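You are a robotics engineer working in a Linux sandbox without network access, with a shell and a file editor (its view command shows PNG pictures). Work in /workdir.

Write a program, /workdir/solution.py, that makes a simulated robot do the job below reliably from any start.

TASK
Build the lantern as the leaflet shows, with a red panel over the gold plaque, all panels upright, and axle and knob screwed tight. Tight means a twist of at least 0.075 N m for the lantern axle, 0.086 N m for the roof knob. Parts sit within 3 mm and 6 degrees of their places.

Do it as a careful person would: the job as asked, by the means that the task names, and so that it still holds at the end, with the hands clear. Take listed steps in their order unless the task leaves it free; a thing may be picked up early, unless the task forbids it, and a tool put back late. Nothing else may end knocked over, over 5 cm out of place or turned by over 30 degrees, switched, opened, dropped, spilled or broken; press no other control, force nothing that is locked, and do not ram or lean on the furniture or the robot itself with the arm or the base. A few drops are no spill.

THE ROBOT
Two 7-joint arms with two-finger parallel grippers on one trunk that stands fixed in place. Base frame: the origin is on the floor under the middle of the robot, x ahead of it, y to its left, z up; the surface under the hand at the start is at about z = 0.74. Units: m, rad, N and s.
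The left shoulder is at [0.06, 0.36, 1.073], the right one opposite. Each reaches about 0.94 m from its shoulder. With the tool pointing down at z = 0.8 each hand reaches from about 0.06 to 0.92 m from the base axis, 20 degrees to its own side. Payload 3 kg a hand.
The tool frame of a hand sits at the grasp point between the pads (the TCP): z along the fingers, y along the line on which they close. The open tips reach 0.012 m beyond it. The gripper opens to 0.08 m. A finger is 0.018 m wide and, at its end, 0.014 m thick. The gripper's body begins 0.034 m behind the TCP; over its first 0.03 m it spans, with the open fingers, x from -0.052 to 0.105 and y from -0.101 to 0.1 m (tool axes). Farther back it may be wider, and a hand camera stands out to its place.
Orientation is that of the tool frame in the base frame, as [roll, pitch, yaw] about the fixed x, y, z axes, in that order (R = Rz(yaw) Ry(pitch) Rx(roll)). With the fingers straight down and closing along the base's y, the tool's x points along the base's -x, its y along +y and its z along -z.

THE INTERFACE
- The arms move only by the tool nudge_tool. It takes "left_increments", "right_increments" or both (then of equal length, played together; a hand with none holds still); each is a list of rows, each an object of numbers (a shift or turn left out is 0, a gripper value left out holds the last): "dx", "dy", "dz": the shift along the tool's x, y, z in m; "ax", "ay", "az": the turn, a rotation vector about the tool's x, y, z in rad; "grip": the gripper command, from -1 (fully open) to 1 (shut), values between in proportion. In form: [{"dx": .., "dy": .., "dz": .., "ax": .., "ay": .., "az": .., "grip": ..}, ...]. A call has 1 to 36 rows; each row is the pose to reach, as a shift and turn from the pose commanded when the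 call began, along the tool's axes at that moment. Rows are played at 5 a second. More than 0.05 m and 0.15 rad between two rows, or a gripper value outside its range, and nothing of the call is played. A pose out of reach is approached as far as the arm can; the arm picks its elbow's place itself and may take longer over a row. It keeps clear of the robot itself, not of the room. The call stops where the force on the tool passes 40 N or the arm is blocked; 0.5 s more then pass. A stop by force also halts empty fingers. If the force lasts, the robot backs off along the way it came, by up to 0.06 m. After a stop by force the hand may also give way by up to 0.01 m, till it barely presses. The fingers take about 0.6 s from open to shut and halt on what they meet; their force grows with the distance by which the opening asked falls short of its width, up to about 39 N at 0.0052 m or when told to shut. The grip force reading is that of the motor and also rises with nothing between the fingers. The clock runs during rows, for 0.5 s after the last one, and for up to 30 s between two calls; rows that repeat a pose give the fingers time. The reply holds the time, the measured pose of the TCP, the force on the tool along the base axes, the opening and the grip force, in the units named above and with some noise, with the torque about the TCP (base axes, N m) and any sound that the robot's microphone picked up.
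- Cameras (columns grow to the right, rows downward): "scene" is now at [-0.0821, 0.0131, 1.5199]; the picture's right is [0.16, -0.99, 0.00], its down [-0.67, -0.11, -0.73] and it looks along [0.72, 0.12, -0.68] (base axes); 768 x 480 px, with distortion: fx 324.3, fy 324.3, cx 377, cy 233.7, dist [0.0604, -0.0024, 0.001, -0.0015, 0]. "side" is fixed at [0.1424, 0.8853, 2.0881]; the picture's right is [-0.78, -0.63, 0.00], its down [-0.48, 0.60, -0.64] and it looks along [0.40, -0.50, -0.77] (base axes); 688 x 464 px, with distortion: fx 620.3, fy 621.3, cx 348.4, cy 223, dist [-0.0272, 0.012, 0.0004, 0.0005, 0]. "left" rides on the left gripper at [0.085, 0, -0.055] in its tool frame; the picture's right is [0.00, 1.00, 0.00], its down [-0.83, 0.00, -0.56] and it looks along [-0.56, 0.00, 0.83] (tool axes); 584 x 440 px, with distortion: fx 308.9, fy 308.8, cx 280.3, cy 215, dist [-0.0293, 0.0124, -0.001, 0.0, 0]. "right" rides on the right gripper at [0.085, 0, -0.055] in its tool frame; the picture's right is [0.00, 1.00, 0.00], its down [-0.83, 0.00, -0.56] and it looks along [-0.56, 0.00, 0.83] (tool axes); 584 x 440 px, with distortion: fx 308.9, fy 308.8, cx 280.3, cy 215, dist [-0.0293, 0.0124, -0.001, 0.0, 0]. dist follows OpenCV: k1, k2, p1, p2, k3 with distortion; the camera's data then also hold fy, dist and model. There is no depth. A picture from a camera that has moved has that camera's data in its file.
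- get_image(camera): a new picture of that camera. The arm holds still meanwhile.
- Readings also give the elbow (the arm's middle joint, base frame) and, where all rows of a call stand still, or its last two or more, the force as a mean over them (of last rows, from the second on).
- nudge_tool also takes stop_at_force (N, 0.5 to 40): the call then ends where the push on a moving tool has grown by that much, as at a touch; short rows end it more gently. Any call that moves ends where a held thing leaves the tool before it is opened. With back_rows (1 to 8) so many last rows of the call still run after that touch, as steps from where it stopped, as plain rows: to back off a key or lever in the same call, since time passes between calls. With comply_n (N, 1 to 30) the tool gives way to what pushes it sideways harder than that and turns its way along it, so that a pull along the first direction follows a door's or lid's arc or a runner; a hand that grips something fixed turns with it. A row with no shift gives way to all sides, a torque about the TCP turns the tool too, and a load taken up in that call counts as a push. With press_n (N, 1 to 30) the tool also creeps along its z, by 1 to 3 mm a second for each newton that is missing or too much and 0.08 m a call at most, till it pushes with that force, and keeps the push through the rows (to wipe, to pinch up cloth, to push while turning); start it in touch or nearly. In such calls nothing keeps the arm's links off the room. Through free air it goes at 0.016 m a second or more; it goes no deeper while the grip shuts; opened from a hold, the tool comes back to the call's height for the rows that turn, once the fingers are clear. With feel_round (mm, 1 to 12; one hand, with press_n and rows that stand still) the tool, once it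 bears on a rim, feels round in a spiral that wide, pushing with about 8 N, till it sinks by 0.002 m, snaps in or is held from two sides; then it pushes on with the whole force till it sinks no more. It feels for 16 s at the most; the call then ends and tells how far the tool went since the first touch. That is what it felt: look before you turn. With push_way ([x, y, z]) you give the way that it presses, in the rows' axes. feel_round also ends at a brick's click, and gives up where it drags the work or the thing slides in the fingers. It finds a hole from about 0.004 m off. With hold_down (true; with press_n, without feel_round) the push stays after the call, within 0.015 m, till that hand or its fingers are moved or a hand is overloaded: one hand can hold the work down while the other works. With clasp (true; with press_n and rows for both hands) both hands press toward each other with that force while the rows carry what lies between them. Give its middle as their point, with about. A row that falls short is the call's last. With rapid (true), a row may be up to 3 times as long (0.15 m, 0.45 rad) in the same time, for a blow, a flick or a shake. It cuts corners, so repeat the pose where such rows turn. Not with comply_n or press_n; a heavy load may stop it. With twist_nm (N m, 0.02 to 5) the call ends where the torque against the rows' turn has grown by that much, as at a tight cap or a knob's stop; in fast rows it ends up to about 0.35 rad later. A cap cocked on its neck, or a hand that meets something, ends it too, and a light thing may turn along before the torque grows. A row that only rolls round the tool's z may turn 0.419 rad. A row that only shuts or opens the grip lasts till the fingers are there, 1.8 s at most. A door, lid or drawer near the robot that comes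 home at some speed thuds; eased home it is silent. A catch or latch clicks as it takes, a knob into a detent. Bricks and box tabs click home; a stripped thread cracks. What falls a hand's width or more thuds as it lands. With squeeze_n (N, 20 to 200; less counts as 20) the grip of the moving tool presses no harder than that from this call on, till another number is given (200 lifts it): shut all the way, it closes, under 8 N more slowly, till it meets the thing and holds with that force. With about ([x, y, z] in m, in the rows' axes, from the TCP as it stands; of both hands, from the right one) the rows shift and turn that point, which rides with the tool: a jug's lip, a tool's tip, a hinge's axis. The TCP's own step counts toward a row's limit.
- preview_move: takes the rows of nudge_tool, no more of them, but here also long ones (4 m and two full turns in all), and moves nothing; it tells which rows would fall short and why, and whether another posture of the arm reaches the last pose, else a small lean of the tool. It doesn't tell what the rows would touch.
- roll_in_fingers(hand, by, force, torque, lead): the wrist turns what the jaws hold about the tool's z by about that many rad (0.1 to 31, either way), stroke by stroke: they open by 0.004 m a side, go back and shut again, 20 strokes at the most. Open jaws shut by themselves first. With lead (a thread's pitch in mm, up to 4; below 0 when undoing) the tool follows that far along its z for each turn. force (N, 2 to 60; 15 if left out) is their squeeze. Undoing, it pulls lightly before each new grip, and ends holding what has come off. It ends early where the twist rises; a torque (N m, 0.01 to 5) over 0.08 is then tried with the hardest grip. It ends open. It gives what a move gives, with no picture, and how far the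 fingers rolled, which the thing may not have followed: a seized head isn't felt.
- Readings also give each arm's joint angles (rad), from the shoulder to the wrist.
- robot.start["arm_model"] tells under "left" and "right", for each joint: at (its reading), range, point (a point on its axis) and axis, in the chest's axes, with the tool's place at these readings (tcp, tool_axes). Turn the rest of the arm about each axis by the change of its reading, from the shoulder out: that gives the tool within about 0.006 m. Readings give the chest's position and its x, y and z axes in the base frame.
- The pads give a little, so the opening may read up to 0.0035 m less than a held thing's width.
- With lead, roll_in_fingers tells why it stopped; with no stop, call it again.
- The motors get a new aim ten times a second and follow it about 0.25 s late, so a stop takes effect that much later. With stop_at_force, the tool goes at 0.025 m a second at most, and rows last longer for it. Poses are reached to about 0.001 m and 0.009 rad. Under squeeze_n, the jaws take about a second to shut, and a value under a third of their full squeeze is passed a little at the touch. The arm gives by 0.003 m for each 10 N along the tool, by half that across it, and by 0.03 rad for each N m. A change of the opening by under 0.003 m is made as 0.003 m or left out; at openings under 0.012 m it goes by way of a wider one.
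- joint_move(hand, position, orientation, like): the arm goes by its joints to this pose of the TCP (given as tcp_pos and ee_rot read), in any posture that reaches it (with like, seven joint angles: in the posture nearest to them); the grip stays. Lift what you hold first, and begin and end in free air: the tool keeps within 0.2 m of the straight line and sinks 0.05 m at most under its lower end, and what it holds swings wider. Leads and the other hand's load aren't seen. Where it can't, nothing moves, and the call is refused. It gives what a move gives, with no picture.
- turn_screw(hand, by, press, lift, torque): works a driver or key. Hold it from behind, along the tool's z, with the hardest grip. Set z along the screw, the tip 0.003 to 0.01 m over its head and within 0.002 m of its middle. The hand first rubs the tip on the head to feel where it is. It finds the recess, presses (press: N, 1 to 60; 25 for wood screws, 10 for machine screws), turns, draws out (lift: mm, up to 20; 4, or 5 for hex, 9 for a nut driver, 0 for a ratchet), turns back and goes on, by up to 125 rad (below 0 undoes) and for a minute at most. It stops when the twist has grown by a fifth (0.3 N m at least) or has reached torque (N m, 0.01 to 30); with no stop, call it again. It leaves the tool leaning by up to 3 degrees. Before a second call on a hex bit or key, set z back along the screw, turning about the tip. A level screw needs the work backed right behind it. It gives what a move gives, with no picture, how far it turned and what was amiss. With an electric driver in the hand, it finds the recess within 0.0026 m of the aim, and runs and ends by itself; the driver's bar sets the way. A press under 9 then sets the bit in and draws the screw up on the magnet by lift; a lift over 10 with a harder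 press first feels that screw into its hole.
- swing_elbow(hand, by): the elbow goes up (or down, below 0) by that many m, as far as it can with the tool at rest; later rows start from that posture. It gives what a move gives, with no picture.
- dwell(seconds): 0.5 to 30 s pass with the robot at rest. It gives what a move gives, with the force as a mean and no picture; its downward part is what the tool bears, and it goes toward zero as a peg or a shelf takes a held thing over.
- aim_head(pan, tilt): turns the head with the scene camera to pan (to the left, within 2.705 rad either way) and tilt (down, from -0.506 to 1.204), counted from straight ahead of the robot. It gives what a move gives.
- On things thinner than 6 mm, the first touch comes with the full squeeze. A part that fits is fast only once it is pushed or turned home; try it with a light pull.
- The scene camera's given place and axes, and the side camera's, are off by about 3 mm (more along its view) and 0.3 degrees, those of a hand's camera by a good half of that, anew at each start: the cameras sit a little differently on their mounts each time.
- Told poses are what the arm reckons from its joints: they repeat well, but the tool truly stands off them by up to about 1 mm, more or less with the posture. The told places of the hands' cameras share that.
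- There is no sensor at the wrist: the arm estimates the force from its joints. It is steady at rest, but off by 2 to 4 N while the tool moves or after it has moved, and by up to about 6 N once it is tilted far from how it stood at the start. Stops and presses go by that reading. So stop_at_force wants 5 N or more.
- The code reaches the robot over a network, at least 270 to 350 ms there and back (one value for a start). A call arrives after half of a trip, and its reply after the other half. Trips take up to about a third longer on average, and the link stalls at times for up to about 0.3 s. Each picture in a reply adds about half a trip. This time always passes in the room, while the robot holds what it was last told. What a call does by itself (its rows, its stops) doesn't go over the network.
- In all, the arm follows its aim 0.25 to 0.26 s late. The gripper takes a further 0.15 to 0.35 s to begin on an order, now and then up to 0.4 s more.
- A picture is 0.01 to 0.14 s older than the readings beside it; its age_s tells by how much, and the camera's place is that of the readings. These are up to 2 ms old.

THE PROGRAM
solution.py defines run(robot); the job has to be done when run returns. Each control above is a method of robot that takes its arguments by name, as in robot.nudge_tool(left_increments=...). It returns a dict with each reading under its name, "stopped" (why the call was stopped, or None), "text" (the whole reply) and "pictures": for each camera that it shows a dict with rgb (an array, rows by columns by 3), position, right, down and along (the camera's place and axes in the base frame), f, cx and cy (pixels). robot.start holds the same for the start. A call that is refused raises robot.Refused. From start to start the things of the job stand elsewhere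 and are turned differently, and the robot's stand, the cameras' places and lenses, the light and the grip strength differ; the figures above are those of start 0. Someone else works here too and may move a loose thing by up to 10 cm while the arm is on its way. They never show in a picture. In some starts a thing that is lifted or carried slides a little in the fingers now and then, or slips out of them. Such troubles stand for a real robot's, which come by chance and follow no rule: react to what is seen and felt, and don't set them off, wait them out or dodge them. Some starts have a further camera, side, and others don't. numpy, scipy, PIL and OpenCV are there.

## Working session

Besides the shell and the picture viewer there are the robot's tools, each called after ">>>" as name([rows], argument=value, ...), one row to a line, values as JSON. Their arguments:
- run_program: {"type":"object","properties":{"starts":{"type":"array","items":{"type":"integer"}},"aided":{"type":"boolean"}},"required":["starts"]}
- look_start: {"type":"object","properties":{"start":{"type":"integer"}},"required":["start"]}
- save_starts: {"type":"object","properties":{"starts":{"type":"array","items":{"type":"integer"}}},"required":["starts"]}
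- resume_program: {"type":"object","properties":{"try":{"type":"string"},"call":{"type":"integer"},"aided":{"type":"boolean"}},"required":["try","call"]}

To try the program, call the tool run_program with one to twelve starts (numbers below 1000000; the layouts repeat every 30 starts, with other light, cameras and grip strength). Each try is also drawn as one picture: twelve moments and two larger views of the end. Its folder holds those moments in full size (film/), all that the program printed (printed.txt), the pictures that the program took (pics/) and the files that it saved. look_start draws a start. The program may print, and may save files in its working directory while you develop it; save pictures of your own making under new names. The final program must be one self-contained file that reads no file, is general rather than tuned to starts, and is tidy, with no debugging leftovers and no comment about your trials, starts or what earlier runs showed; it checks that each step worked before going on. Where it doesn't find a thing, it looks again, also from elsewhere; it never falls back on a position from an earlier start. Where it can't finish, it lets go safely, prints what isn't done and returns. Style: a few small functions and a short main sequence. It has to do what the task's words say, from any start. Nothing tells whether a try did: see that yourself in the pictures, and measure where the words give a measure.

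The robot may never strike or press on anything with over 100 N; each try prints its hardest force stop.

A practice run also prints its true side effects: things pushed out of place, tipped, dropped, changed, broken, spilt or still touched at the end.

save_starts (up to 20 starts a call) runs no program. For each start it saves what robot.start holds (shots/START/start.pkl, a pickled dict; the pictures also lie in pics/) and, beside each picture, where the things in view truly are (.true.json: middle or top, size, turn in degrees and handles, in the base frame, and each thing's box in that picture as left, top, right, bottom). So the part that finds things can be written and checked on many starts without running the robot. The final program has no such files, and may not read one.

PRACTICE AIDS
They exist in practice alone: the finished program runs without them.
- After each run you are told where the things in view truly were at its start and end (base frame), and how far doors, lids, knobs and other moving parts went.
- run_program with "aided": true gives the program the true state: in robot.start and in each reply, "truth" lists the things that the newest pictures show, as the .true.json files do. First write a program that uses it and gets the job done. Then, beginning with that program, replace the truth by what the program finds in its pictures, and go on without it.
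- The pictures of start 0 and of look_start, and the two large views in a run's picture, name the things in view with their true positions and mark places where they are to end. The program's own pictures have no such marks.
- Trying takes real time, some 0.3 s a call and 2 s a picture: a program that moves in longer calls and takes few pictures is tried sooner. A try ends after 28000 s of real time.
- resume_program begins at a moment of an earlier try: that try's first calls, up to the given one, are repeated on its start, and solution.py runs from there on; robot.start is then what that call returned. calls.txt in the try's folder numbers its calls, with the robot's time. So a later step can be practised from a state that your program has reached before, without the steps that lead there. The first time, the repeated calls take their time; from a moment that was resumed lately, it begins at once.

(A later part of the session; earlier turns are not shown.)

View /workdir/tmp/m0.png

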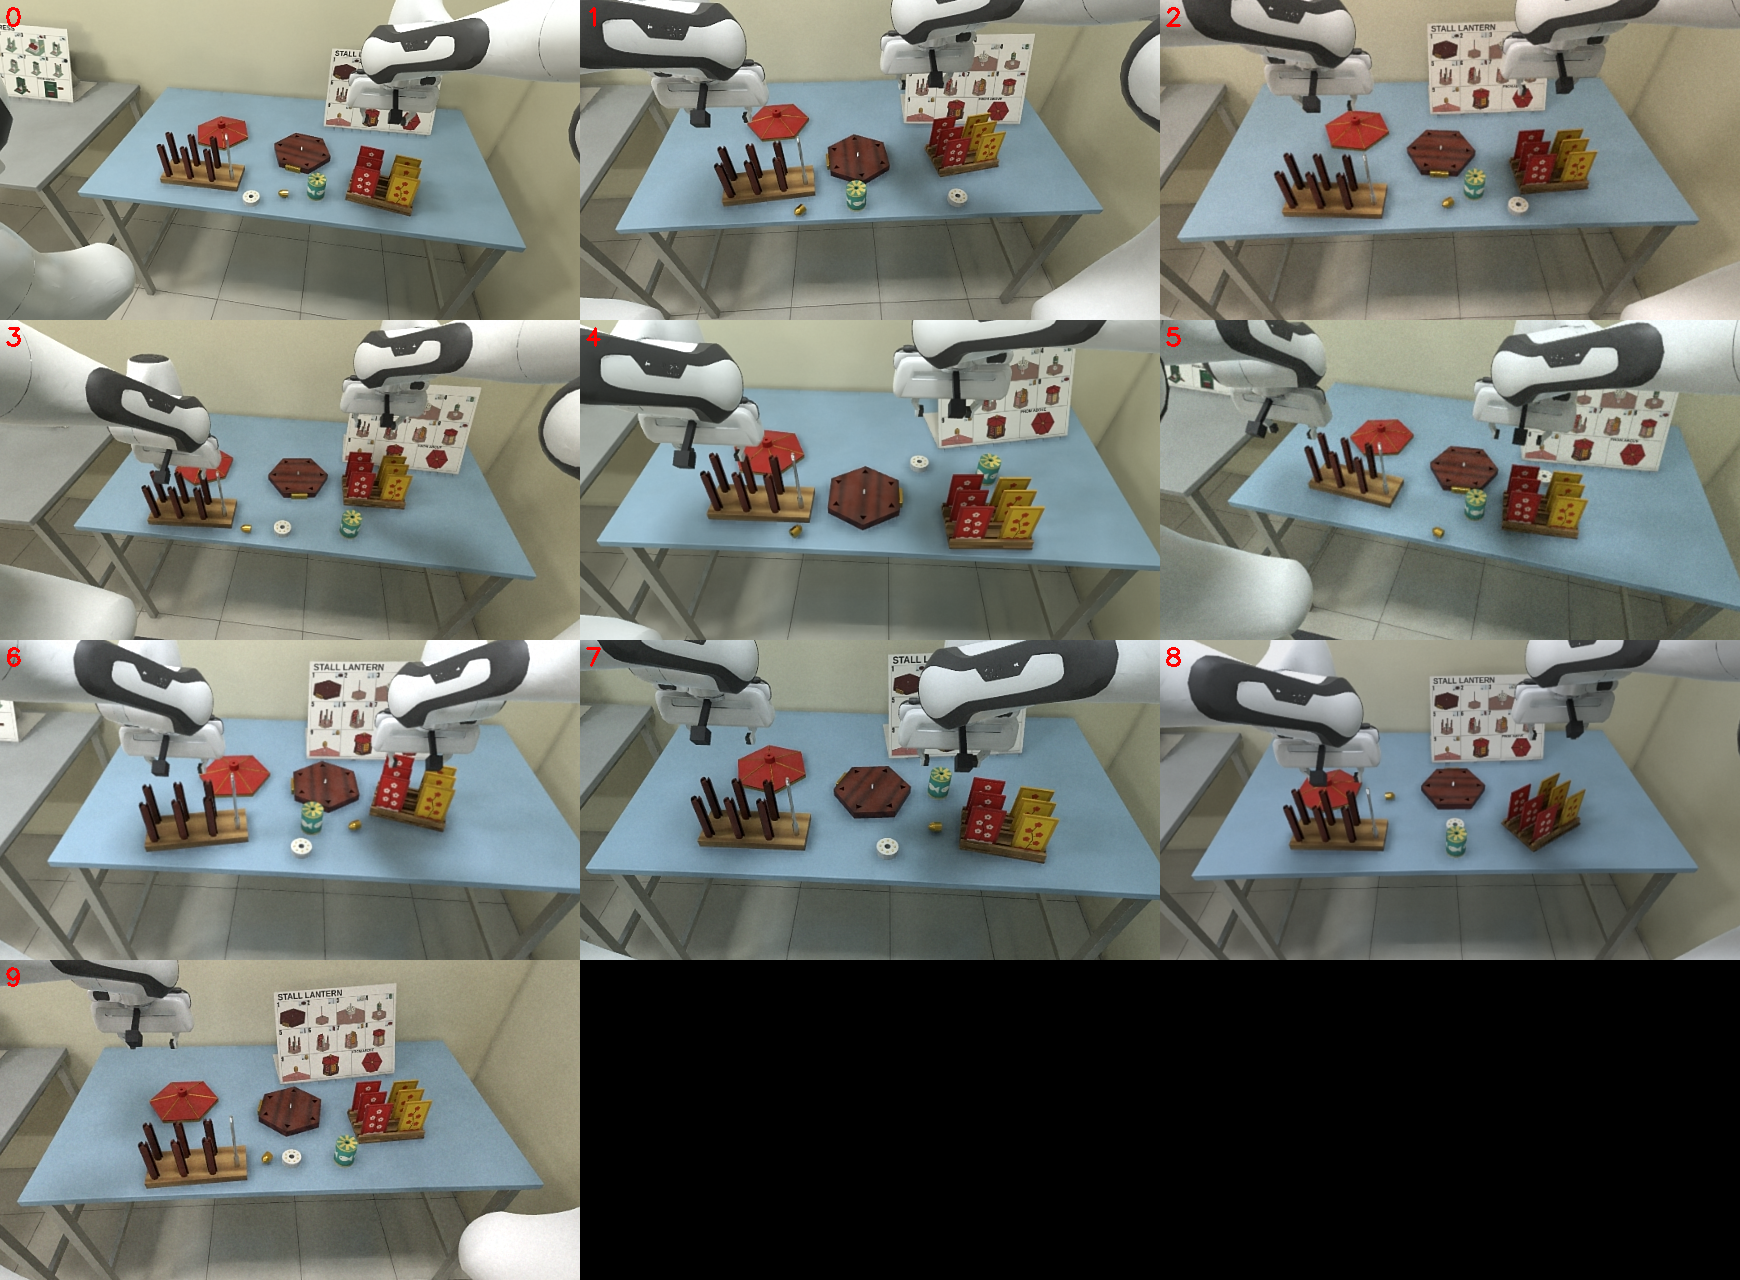

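View /workdir/tmp/m1.png

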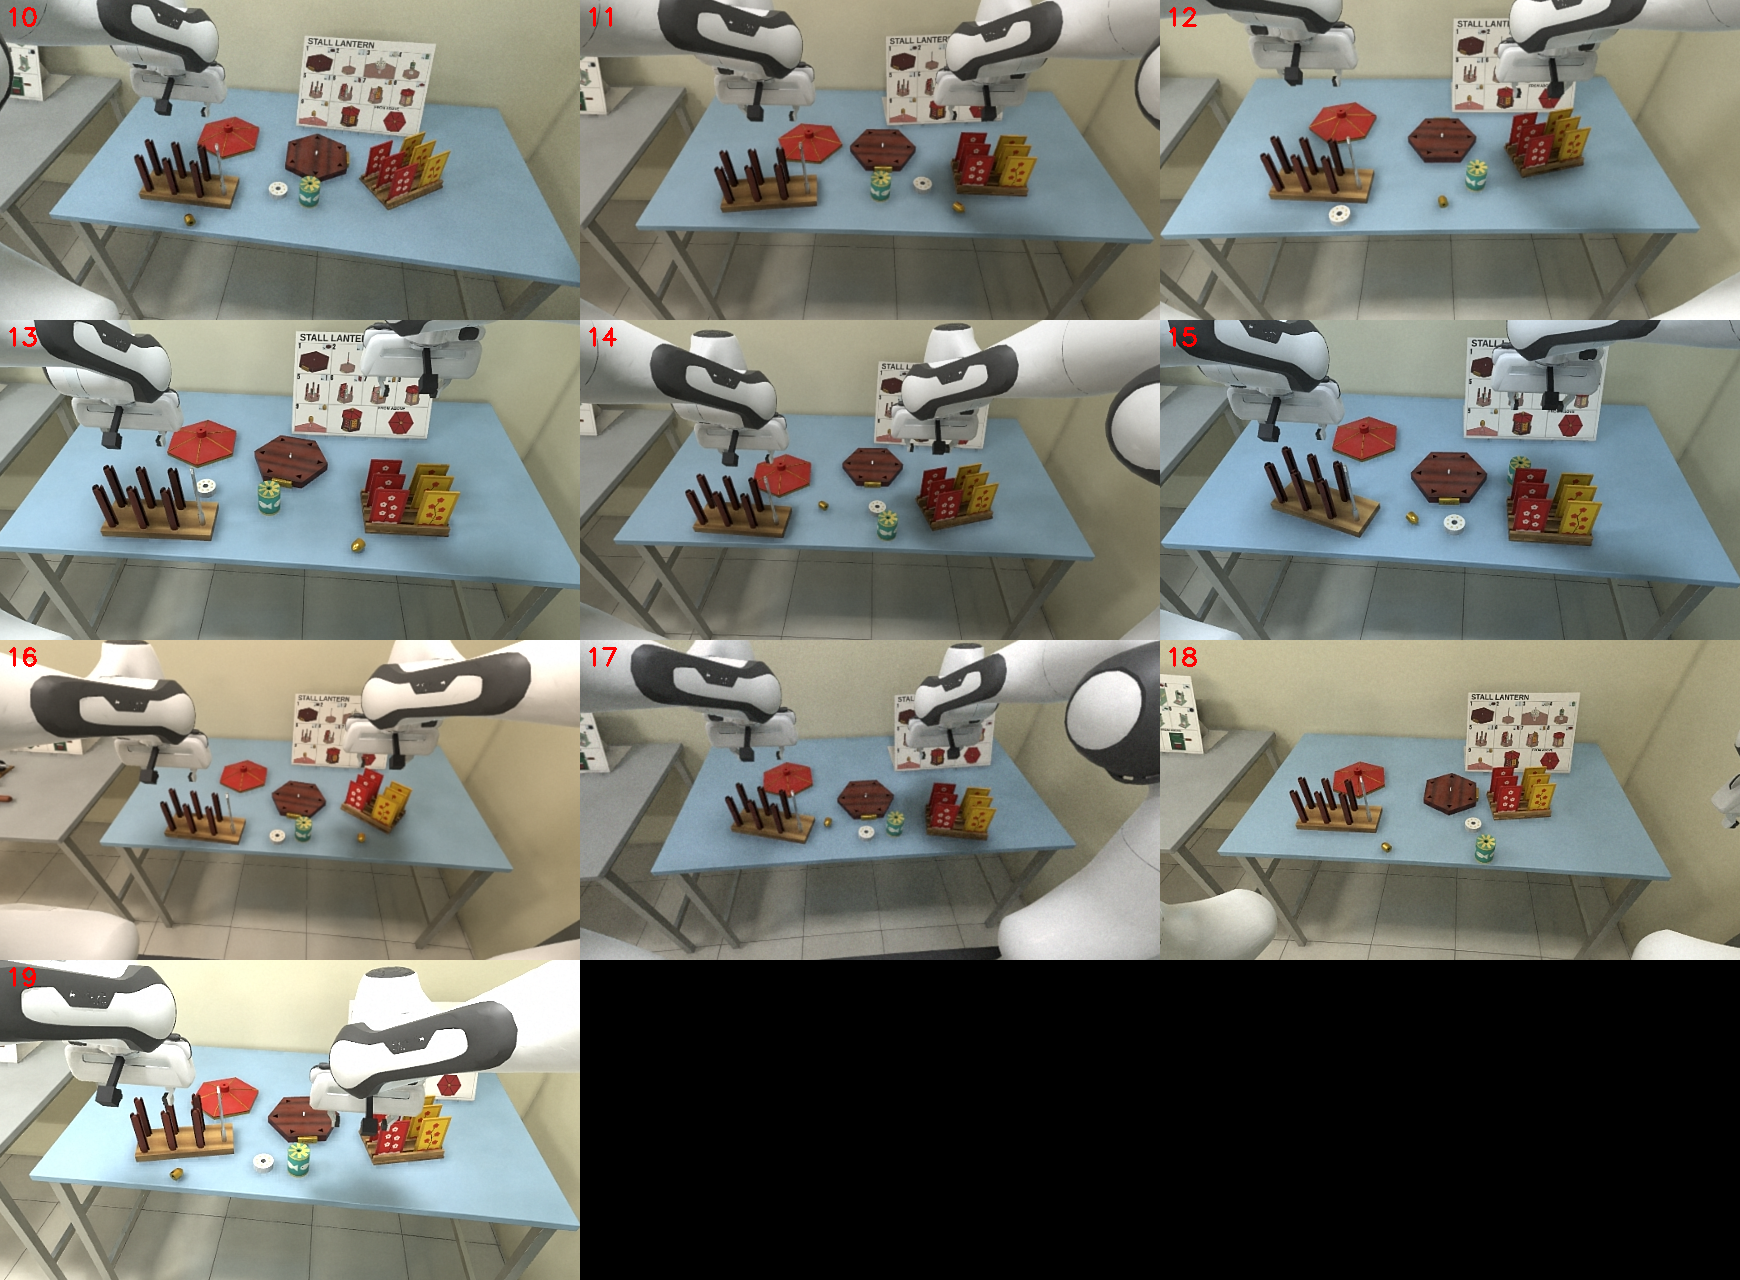

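View /workdir/tmp/m2.png

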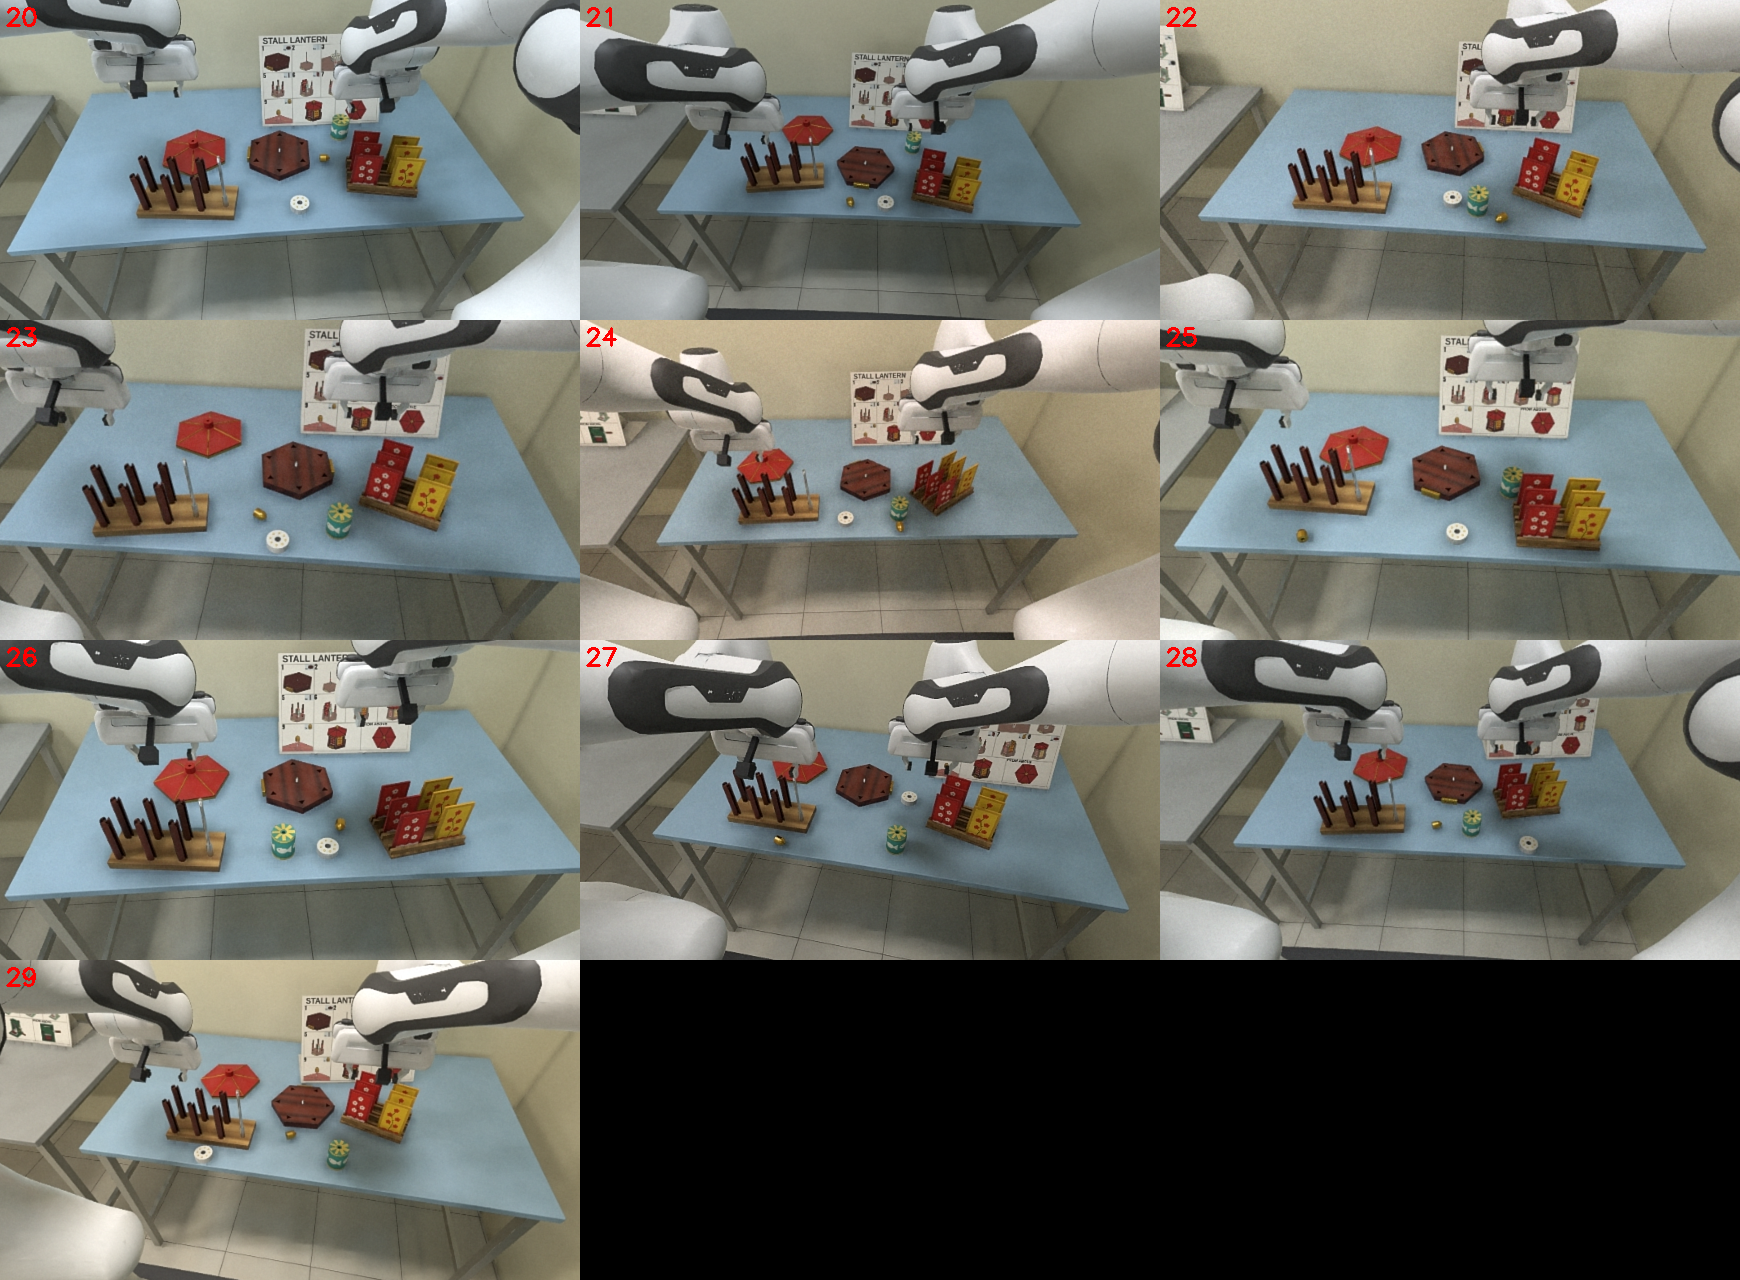

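```bash
cd /workdir && cat > solution.py <<'EOF'
import numpy as np, cv2, pickle
from scipy.spatial.transform import Rotation as Rot

def rz(a): return Rot.from_euler('z',a).as_matrix()
DOWN=np.diag([-1.,1.,-1.])
CAM=np.array([0.085,0,-0.055]); AL=np.array([-0.5625,0,0.8268])

class Arm:
    def __init__(s,robot,name):
        s.r=robot; s.n=name; s.sync(robot.start)
    def sync(s,rep):
        s.p=np.array(rep[s.n+'_tcp_pos']); s.R=Rot.from_euler('xyz',rep[s.n+'_ee_rot']).as_matrix()
    def go(s,p,R,step=0.04,astep=0.13,**kw):
        d=s.R.T@(np.array(p)-s.p); w=Rot.from_matrix(s.R.T@R).as_rotvec()
        n=int(max(np.linalg.norm(d)/step,np.linalg.norm(w)/astep))+1
        rows=[dict(zip(('dx','dy','dz','ax','ay','az'),map(float,np.r_[d,w]*(i+1)/n))) for i in range(n)]
        rep=s.r.nudge_tool(**{s.n+'_increments':rows},**kw)
        s.p=np.array(p,float); s.R=R
        print(s.n,np.round(p,4),rep[s.n+'_tcp_pos'],rep['stopped'],list(rep['pictures']),rep['time'])
        return rep
    def view(s,target,dist,yaw,pitch):
        R=rz(yaw)@Rot.from_euler('y',-pitch).as_matrix()@DOWN
        p=np.array(target)-R@AL*dist-R@CAM
        return s.go(p,R)

def run(robot):
    L=Arm(robot,'left'); Rr=Arm(robot,'right')
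    print(robot.start.get('truth'))
    rep=Rr.view([1.07,-0.13,0.88],0.30,0,0.55)
    print(rep['text'])
    rep=robot.get_image(camera='right'); print(rep['text'], rep.keys())
    for dy in (-0.08,0.08):
        for dz in (0.05,-0.04):
            Rr.view([1.07+dz*0.4,-0.13+dy,0.88+dz],0.19,0,0.55)
            robot.get_image(camera='right')
EOF
python3 - <<'EOF'
import pickle,numpy as np
d=pickle.load(open('/workdir/shots/0/start.pkl','rb'))
def ray(p,u,v):
    r=p['along']+p['right']*(u-p['cx'])/p['f']+p['down']*(v-p['cy'])/p['f']; return p['position'],r/np.linalg.norm(r)
def tri(rs):
    A=sum(np.eye(3)-np.outer(r,r) for o,r in rs); b=sum((np.eye(3)-np.outer(r,r))@o for o,r in rs); return np.linalg.solve(A,b)
P=d['pictures']
print(tri([ray(P['scene'],431,109),ray(P['side'],246,86)]))
print(tri([ray(P['scene'],424,186),ray(P['side'],298,175)]))
print(tri([ray(P['right'],130,320),ray(P['side'],392,108)]))
EOF
```

```text
[ 1.22771777 -0.00252407  1.01000382]
[ 1.06139697 -0.01014116  0.75745406]
[ 1.01401143 -0.40673557  0.78652622]
```

```bash
cd /workdir && python3 - <<'EOF'
s=open('solution.py').read()
s=s[:s.index('def run')]+'''def run(robot):
    L=Arm(robot,'left'); Rr=Arm(robot,'right')
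    print(robot.start.get('truth'))
    rep=Rr.view([1.11,-0.2,0.88],0.32,-0.1,0.4)
    print(rep['text'])
    rep=robot.get_image(camera='right'); print(rep['text'], rep.keys())
    for dy,dz in ((-0.09,0.05),(0.09,0.05),(0.09,-0.05),(-0.09,-0.05)):
        Rr.view([1.11+dz*0.5+dy*0.1,-0.2+dy,0.88+dz],0.19,-0.1,0.4)
        robot.get_image(camera='right')
'''
open('solution.py','w').write(s)
EOF
```

```text
(no output)
```

>>> run_program(starts=[0], aided=true)

```text
start 0: the program ran to its end; ended at 11 s after 10 calls; force stops 0; side effects: none; picture: runs/003_start0/film.png
truly, at the start (base frame, m): lantern base middle [0.862, 0.076, 0.759], turned -101.0 degrees; ring lamp middle [0.609, 0.21, 0.75], turned -122.0 degrees; carp drum middle [0.669, 0.007, 0.775], turned 178.0 degrees; grooved post middle [0.662, 0.505, 0.817], turned 0.0 degrees; grooved post middle [0.662, 0.43, 0.817], turned 0.0 degrees; grooved post middle [0.662, 0.355, 0.817], turned 0.0 degrees; grooved post middle [0.728, 0.505, 0.817], turned 0.0 degrees; grooved post middle [0.728, 0.43, 0.817], turned 0.0 degrees; grooved post middle [0.728, 0.355, 0.817], turned 0.0 degrees; red silk panel middle [0.67, -0.136, 0.809], turned -101.0 degrees; yellow silk panel middle [0.65, -0.244, 0.809], turned -101.0 degrees; red silk panel middle [0.721, -0.146, 0.809], turned -101.0 degrees; yellow silk panel middle [0.701, -0.254, 0.809], turned -101.0 degrees; red silk panel middle [0.772, -0.155, 0.809], turned -101.0 degrees; yellow silk panel middle [0.747, -0.263, 0.809], turned -101.0 degrees; lantern roof middle [0.949, 0.404, 0.767], turned 79.0 degrees
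truly, at the end (base frame, m): lantern base middle [0.862, 0.076, 0.759], turned -101.0 degrees; ring lamp middle [0.609, 0.21, 0.75], turned -122.0 degrees; carp drum middle [0.669, 0.007, 0.775], turned 178.0 degrees; grooved post middle [0.662, 0.505, 0.817], turned 0.0 degrees; grooved post middle [0.662, 0.43, 0.817], turned 0.0 degrees; grooved post middle [0.662, 0.355, 0.817], turned 0.0 degrees; grooved post middle [0.728, 0.505, 0.817], turned 0.0 degrees; grooved post middle [0.728, 0.43, 0.817], turned 0.0 degrees; grooved post middle [0.728, 0.355, 0.817], turned 0.0 degrees; red silk panel middle [0.67, -0.136, 0.809], turned -101.0 degrees; yellow silk panel middle [0.65, -0.244, 0.809], turned -101.0 degrees; red silk panel middle [0.721, -0.146, 0.809], turned -101.0 degrees; yellow silk panel middle [0.701, -0.254, 0.809], turned -101.0 degrees; red silk panel middle [0.772, -0.155, 0.809], turned -101.0 degrees; yellow silk panel middle [0.747, -0.263, 0.809], turned -101.0 degrees; lantern roof middle [0.949, 0.404, 0.767], turned 79.0 degrees
, 0.024, 0.139], 'yaw': 0.0, 'tilt': 0, 'foot_top_z': [0.748, 0.887]}, {'name': 'red silk panel', 'centre': [0.67, -0.136, 0.809], 'size': [0.075, 0.005, 0.123], 'yaw': -101.0, 'tilt': 2, 'foot_top_z': [0.748, 0.871]}, {'name': 'yellow silk panel', 'centre': [0.65, -0.244, 0.809], 'size': [0.075, 0.005, 0.123], 'yaw': -101.0, 'tilt': 2, 'foot_top_z': [0.748, 0.871]}, {'name': 'red silk panel', 'centre': [0.721, -0.146, 0.809], 'size': [0.075, 0.005, 0.123], 'yaw': -101.0, 'tilt': 2, 'foot_top_z': [0.748, 0.871]}, {'name': 'yellow silk panel', 'centre': [0.701, -0.254, 0.809], 'size': [0.075, 0.005, 0.123], 'yaw': -101.0, 'tilt': 2, 'foot_top_z': [0.748, 0.871]}, {'name': 'red silk panel', 'centre': [0.772, -0.155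, 0.809], 'size': [0.075, 0.005, 0.123], 'yaw': -101.0, 'tilt': 2, 'foot_top_z': [0.748, 0.871]}, {'name': 'yellow silk panel', 'centre': [0.747, -0.263, 0.809], 'size': [0.075, 0.005, 0.123], 'yaw': -101.0, 'tilt': 2, 'foot_top_z': [0.748, 0.871]}, {'name': 'lantern roof', 'centre': [0.949, 0.404, 0.767], 'size': [0.224, 0.194, 0.055], 'yaw': 79.0, 'tilt': 0, 'foot_top_z': [0.74, 0.795], 'handles': [[0.949, 0.404, 0.786]]}]
right [ 0.9417 -0.1831  1.036 ] [0.8951, -0.1768, 1.0398] None [] 2.4
time: 2.4
left_tcp_pos: [0.3002, 0.7045, 1.0454]
left_ee_rot: [-3.141, 0.0, -3.142]
left_ft_force: [-0.2, -0.1, -1.4]
left_torque: [0.09, -0.05, 0.1]
left_opening: 0.08
left_finger_force: 0.0
left_joint angles: [-0.963, -0.356, 0.002, 2.519, 0.002, 0.979, -0.963]
left_elbow: [0.041, 0.3328, 1.3981]
right_tcp_pos: [0.8951, -0.1768, 1.0398]
right_ee_rot: [-3.139, 0.335, 3.056]
right_ft_force: [-2.5, 1.5, -1.2]
right_torque: [-0.05, -0.29, -0.03]
right_opening: 0.08
right_finger_force: 0.1
right_joint angles: [0.239, 1.121, -0.005, 0.478, -0.108, 1.227, 0.344]
right_elbow: [0.3712, -0.284, 1.136]
right hand out of reach, approached as far as the arm can: row 7 (row 7: the arm is stretched; short by 0.01 m and 0.017 rad)
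right joints allow a turn about the tool's z of: [1.745, -4.014]
chest position: [0.0, -0.0001, 1.0731]
chest axes: [[1.0, 0.0, -0.0001], [0.0, 1.0, 0.0], [0.0001, 0.0, 1.0]]
head pan, tilt: [0.159, 0.75]
taken dict_keys(['stopped', 'text', 'taken', 'truth', 'pictures'])
right [ 1.0664 -0.284   1.0155] [0.8956, -0.1779, 1.0393] None [] 3.9
right [ 1.0844 -0.104   1.0155] [0.8952, -0.1753, 1.0394] None [] 5.4
right [ 1.0344 -0.104   0.9155] [0.8384, -0.1754, 0.9424] None [] 7.6
right [ 1.0164 -0.284   0.9155] [0.8238, -0.3559, 0.9439] None [] 9.9
```

```bash
cd /workdir && ls -R runs/003_start0; cat runs/003_start0/calls.txt; python3 - <<'EOF'
import cv2,glob,numpy as np
fs=sorted(glob.glob('runs/003_start0/pics/*right.png'))
print(fs)
ims=[cv2.imread(f)[::-1,::-1] for f in fs]
cv2.imwrite('tmp/a.png',cv2.resize(ims[-2],None,fx=3,fy=3,interpolation=cv2.INTER_CUBIC))
cv2.imwrite('tmp/b.png',cv2.resize(ims[-3],None,fx=3,fy=3,interpolation=cv2.INTER_CUBIC))
EOF
```

```text
runs/003_start0:
calls.txt
film
film.png
pics
printed.txt
solution.py

runs/003_start0/film:
00_0s.png
01_0s.png
02_0s.png
03_5s.png
04_5s.png
05_5s.png
06_5s.png
07_5s.png
08_5s.png
09_11s.png
10_11s.png
11_11s.png

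runs/003_start0/pics:
000_left.json
000_left.png
000_right.json
000_right.png
000_scene.json
000_scene.png
000_side.json
000_side.png
002_right.json
002_right.png
004_right.json
004_right.png
007_right.json
007_right.png
009_right.json
009_right.png
011_right.json
011_right.png
1 2.4 s nudge_tool
2 2.7 s get_image
3 3.9 s nudge_tool
4 4.2 s get_image
5 5.4 s nudge_tool
6 5.7 s get_image
7 7.6 s nudge_tool
8 7.9 s get_image
9 9.9 s nudge_tool
10 10.2 s get_image
['runs/003_start0/pics/000_right.png', 'runs/003_start0/pics/002_right.png', 'runs/003_start0/pics/004_right.png', 'runs/003_start0/pics/007_right.png', 'runs/003_start0/pics/009_right.png', 'runs/003_start0/pics/011_right.png']
```

View /workdir/tmp/b.png

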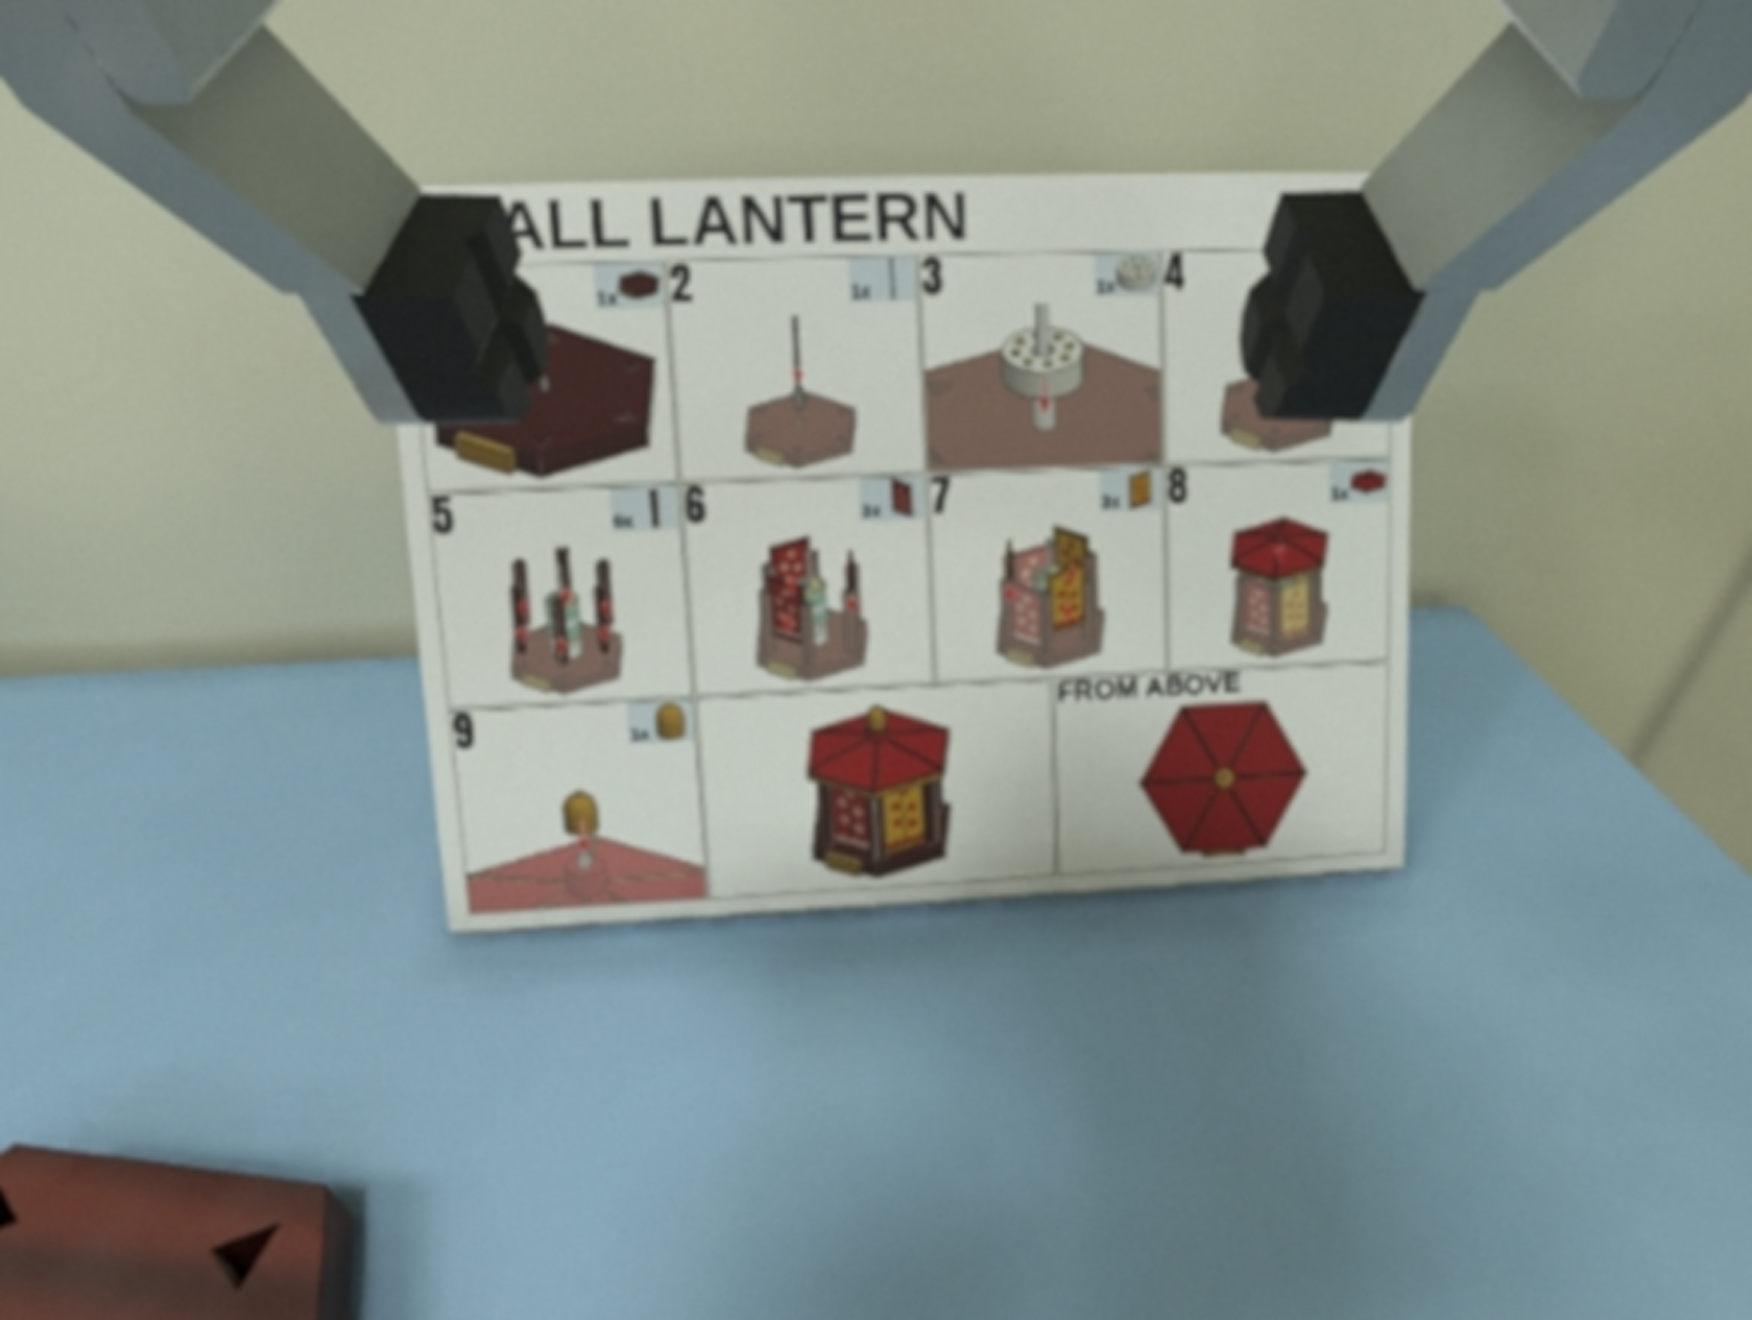

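```bash
cd /workdir && python3 - <<'EOF'
import pickle,json,glob
import numpy as np
for s in range(30):
    seen={}
    for f in sorted(glob.glob(f'shots/{s}/pics/*.true.json')):
        for t in json.load(open(f))['things']:
            seen[(t['name'],tuple(t['centre']))]=t
    T=list(seen.values())
    g=lambda n:[t for t in T if n in t['name']]
    b=np.array(g('base')[0]['centre']); r=np.array(g('roof')[0]['centre'])
    po=np.array([t['centre'] for t in g('post')]); pa=np.array([t['centre'] for t in g('panel')])
    dl=lambda p:np.hypot(p[...,0]-.06,p[...,1]-.36); dr=lambda p:np.hypot(p[...,0]-.06,p[...,1]+.36)
    print(s,len(T),'base L%.2f R%.2f'%(dl(b),dr(b)),'roof L%.2f'%dl(r),'posts',po.mean(0)[:2].round(2),g('post')[0]['yaw'],'L%.2f'%dl(po).max(),'pan',pa.mean(0)[:2].round(2),[(t['yaw'],t['tilt']) for t in g('panel')][:1],set((t['yaw'],t['tilt']) for t in g('panel')),'R%.2f'%dr(pa).max(), 'drum R%.2f'%dr(np.array(g('drum')[0]['centre'])))
print(set(t['name'] for s in range(30) for f in glob.glob(f'shots/{s}/pics/*.true.json') for t in json.load(open(f))['things']))
EOF
```

```text
0 16 base L0.85 R0.91 roof L0.89 posts [0.7  0.43] 0.0 L0.68 pan [ 0.71 -0.2 ] [(-101.0, 2)] {(-101.0, 2)} R0.74 drum R0.71
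1 16 base L0.74 R0.71 roof L0.85 posts [0.59 0.26] 6.0 L0.59 pan [ 0.69 -0.38] [(-80.0, 2)] {(-80.0, 2)} R0.69 drum R0.56
2 16 base L0.79 R0.74 roof L0.82 posts [0.56 0.28] -4.0 L0.55 pan [ 0.64 -0.37] [(-86.0, 2)] {(-86.0, 2)} R0.64 drum R0.56
3 16 base L0.77 R0.81 roof L0.74 posts [0.55 0.4 ] 4.0 L0.53 pan [ 0.73 -0.22] [(-88.0, 2)] {(-88.0, 2)} R0.75 drum R0.54
4 16 base L0.66 R0.69 roof L0.75 posts [0.6  0.33] 0.0 L0.58 pan [ 0.55 -0.29] [(-87.0, 2)] {(-87.0, 2)} R0.56 drum R0.67
5 16 base L0.73 R0.85 roof L0.80 posts [0.61 0.47] -4.0 L0.62 pan [ 0.62 -0.11] [(-85.0, 2)] {(-85.0, 2)} R0.69 drum R0.68
6 16 base L0.89 R0.83 roof L0.83 posts [0.62 0.3 ] 11.0 L0.62 pan [ 0.77 -0.31] [(-106.0, 2)] {(-106.0, 2)} R0.78 drum R0.69
7 16 base L0.78 R0.79 roof L0.79 posts [0.59 0.34] 0.0 L0.57 pan [ 0.62 -0.32] [(-100.0, 2)] {(-100.0, 2)} R0.62 drum R0.73
8 16 base L0.91 R0.84 roof L0.79 posts [0.64 0.3 ] -3.0 L0.63 pan [ 0.68 -0.34] [(-57.0, 2)] {(-57.0, 2)} R0.69 drum R0.59
9 16 base L0.83 R0.76 roof L0.78 posts [0.54 0.22] 3.0 L0.56 pan [ 0.7  -0.37] [(-86.0, 2)] {(-86.0, 2)} R0.69 drum R0.52
10 16 base L0.81 R0.82 roof L0.80 posts [0.6  0.41] 0.0 L0.59 pan [ 0.72 -0.24] [(-55.0, 2)] {(-55.0, 2)} R0.74 drum R0.67
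11 16 base L0.87 R0.83 roof L0.82 posts [0.62 0.32] 7.0 L0.62 pan [ 0.72 -0.36] [(-91.0, 2)] {(-91.0, 2)} R0.71 drum R0.66
12 16 base L0.84 R0.81 roof L0.84 posts [0.61 0.34] -4.0 L0.60 pan [ 0.73 -0.34] [(-75.0, 2)] {(-75.0, 2)} R0.73 drum R0.60
13 16 base L0.81 R0.85 roof L0.82 posts [0.56 0.38] 1.0 L0.54 pan [ 0.64 -0.26] [(-89.0, 2)] {(-89.0, 2)} R0.65 drum R0.72
14 16 base L0.88 R0.87 roof L0.75 posts [0.6  0.41] -3.0 L0.58 pan [ 0.68 -0.27] [(-73.0, 2)] {(-73.0, 2)} R0.68 drum R0.59
15 16 base L0.75 R0.79 roof L0.85 posts [0.61 0.39] -17.0 L0.61 pan [ 0.6  -0.22] [(-90.0, 2)] {(-90.0, 2)} R0.63 drum R0.72
16 16 base L0.79 R0.79 roof L0.86 posts [0.6  0.36] -4.0 L0.58 pan [ 0.74 -0.29] [(-127.0, 2)] {(-127.0, 2)} R0.76 drum R0.63
17 16 base L0.80 R0.71 roof L0.82 posts [0.62 0.26] -17.0 L0.62 pan [ 0.58 -0.41] [(-101.0, 2)] {(-101.0, 2)} R0.59 drum R0.53
18 16 base L0.84 R0.85 roof L0.83 posts [0.67 0.42] 0.0 L0.66 pan [ 0.79 -0.22] [(-81.0, 2)] {(-81.0, 2)} R0.80 drum R0.55
19 16 base L0.86 R0.89 roof L0.89 posts [0.71 0.39] 13.0 L0.70 pan [ 0.79 -0.25] [(-76.0, 2)] {(-76.0, 2)} R0.79 drum R0.71
20 16 base L0.82 R0.75 roof L0.75 posts [0.58 0.22] -7.0 L0.58 pan [ 0.63 -0.38] [(-101.0, 2)] {(-101.0, 2)} R0.64 drum R0.79
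21 16 base L0.71 R0.71 roof L0.84 posts [0.61 0.32] 7.0 L0.60 pan [ 0.57 -0.27] [(-104.0, 2)] {(-104.0, 2)} R0.59 drum R0.75
22 16 base L0.89 R0.91 roof L0.85 posts [0.66 0.38] 0.0 L0.64 pan [ 0.74 -0.27] [(-114.0, 2)] {(-114.0, 2)} R0.76 drum R0.66
23 16 base L0.77 R0.78 roof L0.84 posts [0.55 0.4 ] 8.0 L0.53 pan [ 0.67 -0.27] [(-112.0, 2)] {(-112.0, 2)} R0.69 drum R0.55
24 16 base L0.78 R0.74 roof L0.76 posts [0.58 0.29] 2.0 L0.57 pan [ 0.65 -0.33] [(-56.0, 2)] {(-56.0, 2)} R0.66 drum R0.53
25 16 base L0.76 R0.79 roof L0.79 posts [0.64 0.39] -3.0 L0.62 pan [ 0.56 -0.26] [(-91.0, 2)] {(-91.0, 2)} R0.58 drum R0.66
26 16 base L0.86 R0.77 roof L0.80 posts [0.56 0.26] -6.0 L0.56 pan [ 0.59 -0.4 ] [(-80.0, 2)] {(-80.0, 2)} R0.60 drum R0.58
27 16 base L0.77 R0.91 roof L0.82 posts [0.6  0.47] -1.0 L0.61 pan [ 0.68 -0.18] [(-107.0, 2)] {(-107.0, 2)} R0.72 drum R0.62
28 16 base L0.79 R0.79 roof L0.80 posts [0.57 0.32] 5.0 L0.56 pan [ 0.69 -0.25] [(-79.0, 2)] {(-79.0, 2)} R0.70 drum R0.57
29 16 base L0.76 R0.83 roof L0.80 posts [0.6  0.38] 0.0 L0.58 pan [ 0.75 -0.17] [(-109.0, 2)] {(-109.0, 2)} R0.79 drum R0.57
{'grooved post', 'carp drum', 'red silk panel', 'lantern roof', 'ring lamp', 'yellow silk panel', 'lantern base'}
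```

```bash
cd /workdir && python3 - <<'EOF'
s=open('solution.py').read()
s=s[:s.index('def run')]+'''def run(robot):
    L=Arm(robot,'left'); Rr=Arm(robot,'right')
    Rr.go([0.7,-0.2,1.1],DOWN)
    for dy,dz in ((-0.08,0.05),(0.08,0.05),(0.08,-0.04),(-0.08,-0.04)):
        Rr.view([1.10+dz*0.5+dy*0.1,-0.19+dy,0.88+dz],0.2,0.1,1.0)
        robot.get_image(camera='right')
'''
open('solution.py','w').write(s)
EOF
```

```text
(no output)
```

>>> run_program(starts=[0])

```text
start 0: the program ran to its end; ended at 12 s after 9 calls; force stops 0; side effects: none; picture: runs/004_start0/film.png
truly, at the start (base frame, m): lantern base middle [0.862, 0.076, 0.759], turned -101.0 degrees; ring lamp middle [0.609, 0.21, 0.75], turned -122.0 degrees; carp drum middle [0.669, 0.007, 0.775], turned 178.0 degrees; grooved post middle [0.662, 0.505, 0.817], turned 0.0 degrees; grooved post middle [0.662, 0.43, 0.817], turned 0.0 degrees; grooved post middle [0.662, 0.355, 0.817], turned 0.0 degrees; grooved post middle [0.728, 0.505, 0.817], turned 0.0 degrees; grooved post middle [0.728, 0.43, 0.817], turned 0.0 degrees; grooved post middle [0.728, 0.355, 0.817], turned 0.0 degrees; red silk panel middle [0.67, -0.136, 0.809], turned -101.0 degrees; yellow silk panel middle [0.65, -0.244, 0.809], turned -101.0 degrees; red silk panel middle [0.721, -0.146, 0.809], turned -101.0 degrees; yellow silk panel middle [0.701, -0.254, 0.809], turned -101.0 degrees; red silk panel middle [0.772, -0.155, 0.809], turned -101.0 degrees; yellow silk panel middle [0.747, -0.263, 0.809], turned -101.0 degrees; lantern roof middle [0.949, 0.404, 0.767], turned 79.0 degrees
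truly, at the end (base frame, m): lantern base middle [0.862, 0.076, 0.759], turned -101.0 degrees; ring lamp middle [0.609, 0.21, 0.75], turned -122.0 degrees; carp drum middle [0.669, 0.007, 0.775], turned 178.0 degrees; grooved post middle [0.662, 0.505, 0.817], turned 0.0 degrees; grooved post middle [0.662, 0.43, 0.817], turned 0.0 degrees; grooved post middle [0.662, 0.355, 0.817], turned 0.0 degrees; grooved post middle [0.728, 0.505, 0.817], turned 0.0 degrees; grooved post middle [0.728, 0.43, 0.817], turned 0.0 degrees; grooved post middle [0.728, 0.355, 0.817], turned 0.0 degrees; red silk panel middle [0.67, -0.136, 0.809], turned -101.0 degrees; yellow silk panel middle [0.65, -0.244, 0.809], turned -101.0 degrees; red silk panel middle [0.721, -0.146, 0.809], turned -101.0 degrees; yellow silk panel middle [0.701, -0.254, 0.809], turned -101.0 degrees; red silk panel middle [0.772, -0.155, 0.809], turned -101.0 degrees; yellow silk panel middle [0.747, -0.263, 0.809], turned -101.0 degrees; lantern roof middle [0.949, 0.404, 0.767], turned 79.0 degrees
right [ 0.7 -0.2  1.1] [0.7005, -0.2004, 1.0999] None [] 1.4
right [ 1.0098 -0.2808  0.9665] [0.9934, -0.2772, 0.9725] None [] 4.5
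right [ 1.0258 -0.1208  0.9665] [0.9925, -0.2661, 0.9729] None [] 6.0
right [ 0.9808 -0.1208  0.8765] [0.9423, -0.2669, 0.8855] None [] 8.1
right [ 0.9648 -0.2808  0.8765] [0.9268, -0.4252, 0.8861] None [] 11.1
```

```bash
cd /workdir && python3 - <<'EOF'
import cv2,glob,numpy as np
fs=sorted(glob.glob('runs/004_start0/pics/*right.png'))
print(fs)
ims=[cv2.imread(f)[::-1,::-1] for f in fs]
cv2.imwrite('tmp/a.png',cv2.resize(np.vstack([np.hstack(ims[1:3]),np.hstack(ims[3:5])]),None,fx=1.5,fy=1.5,interpolation=cv2.INTER_CUBIC))
EOF
```

```text
['runs/004_start0/pics/000_right.png', 'runs/004_start0/pics/003_right.png', 'runs/004_start0/pics/006_right.png', 'runs/004_start0/pics/008_right.png', 'runs/004_start0/pics/011_right.png']
```

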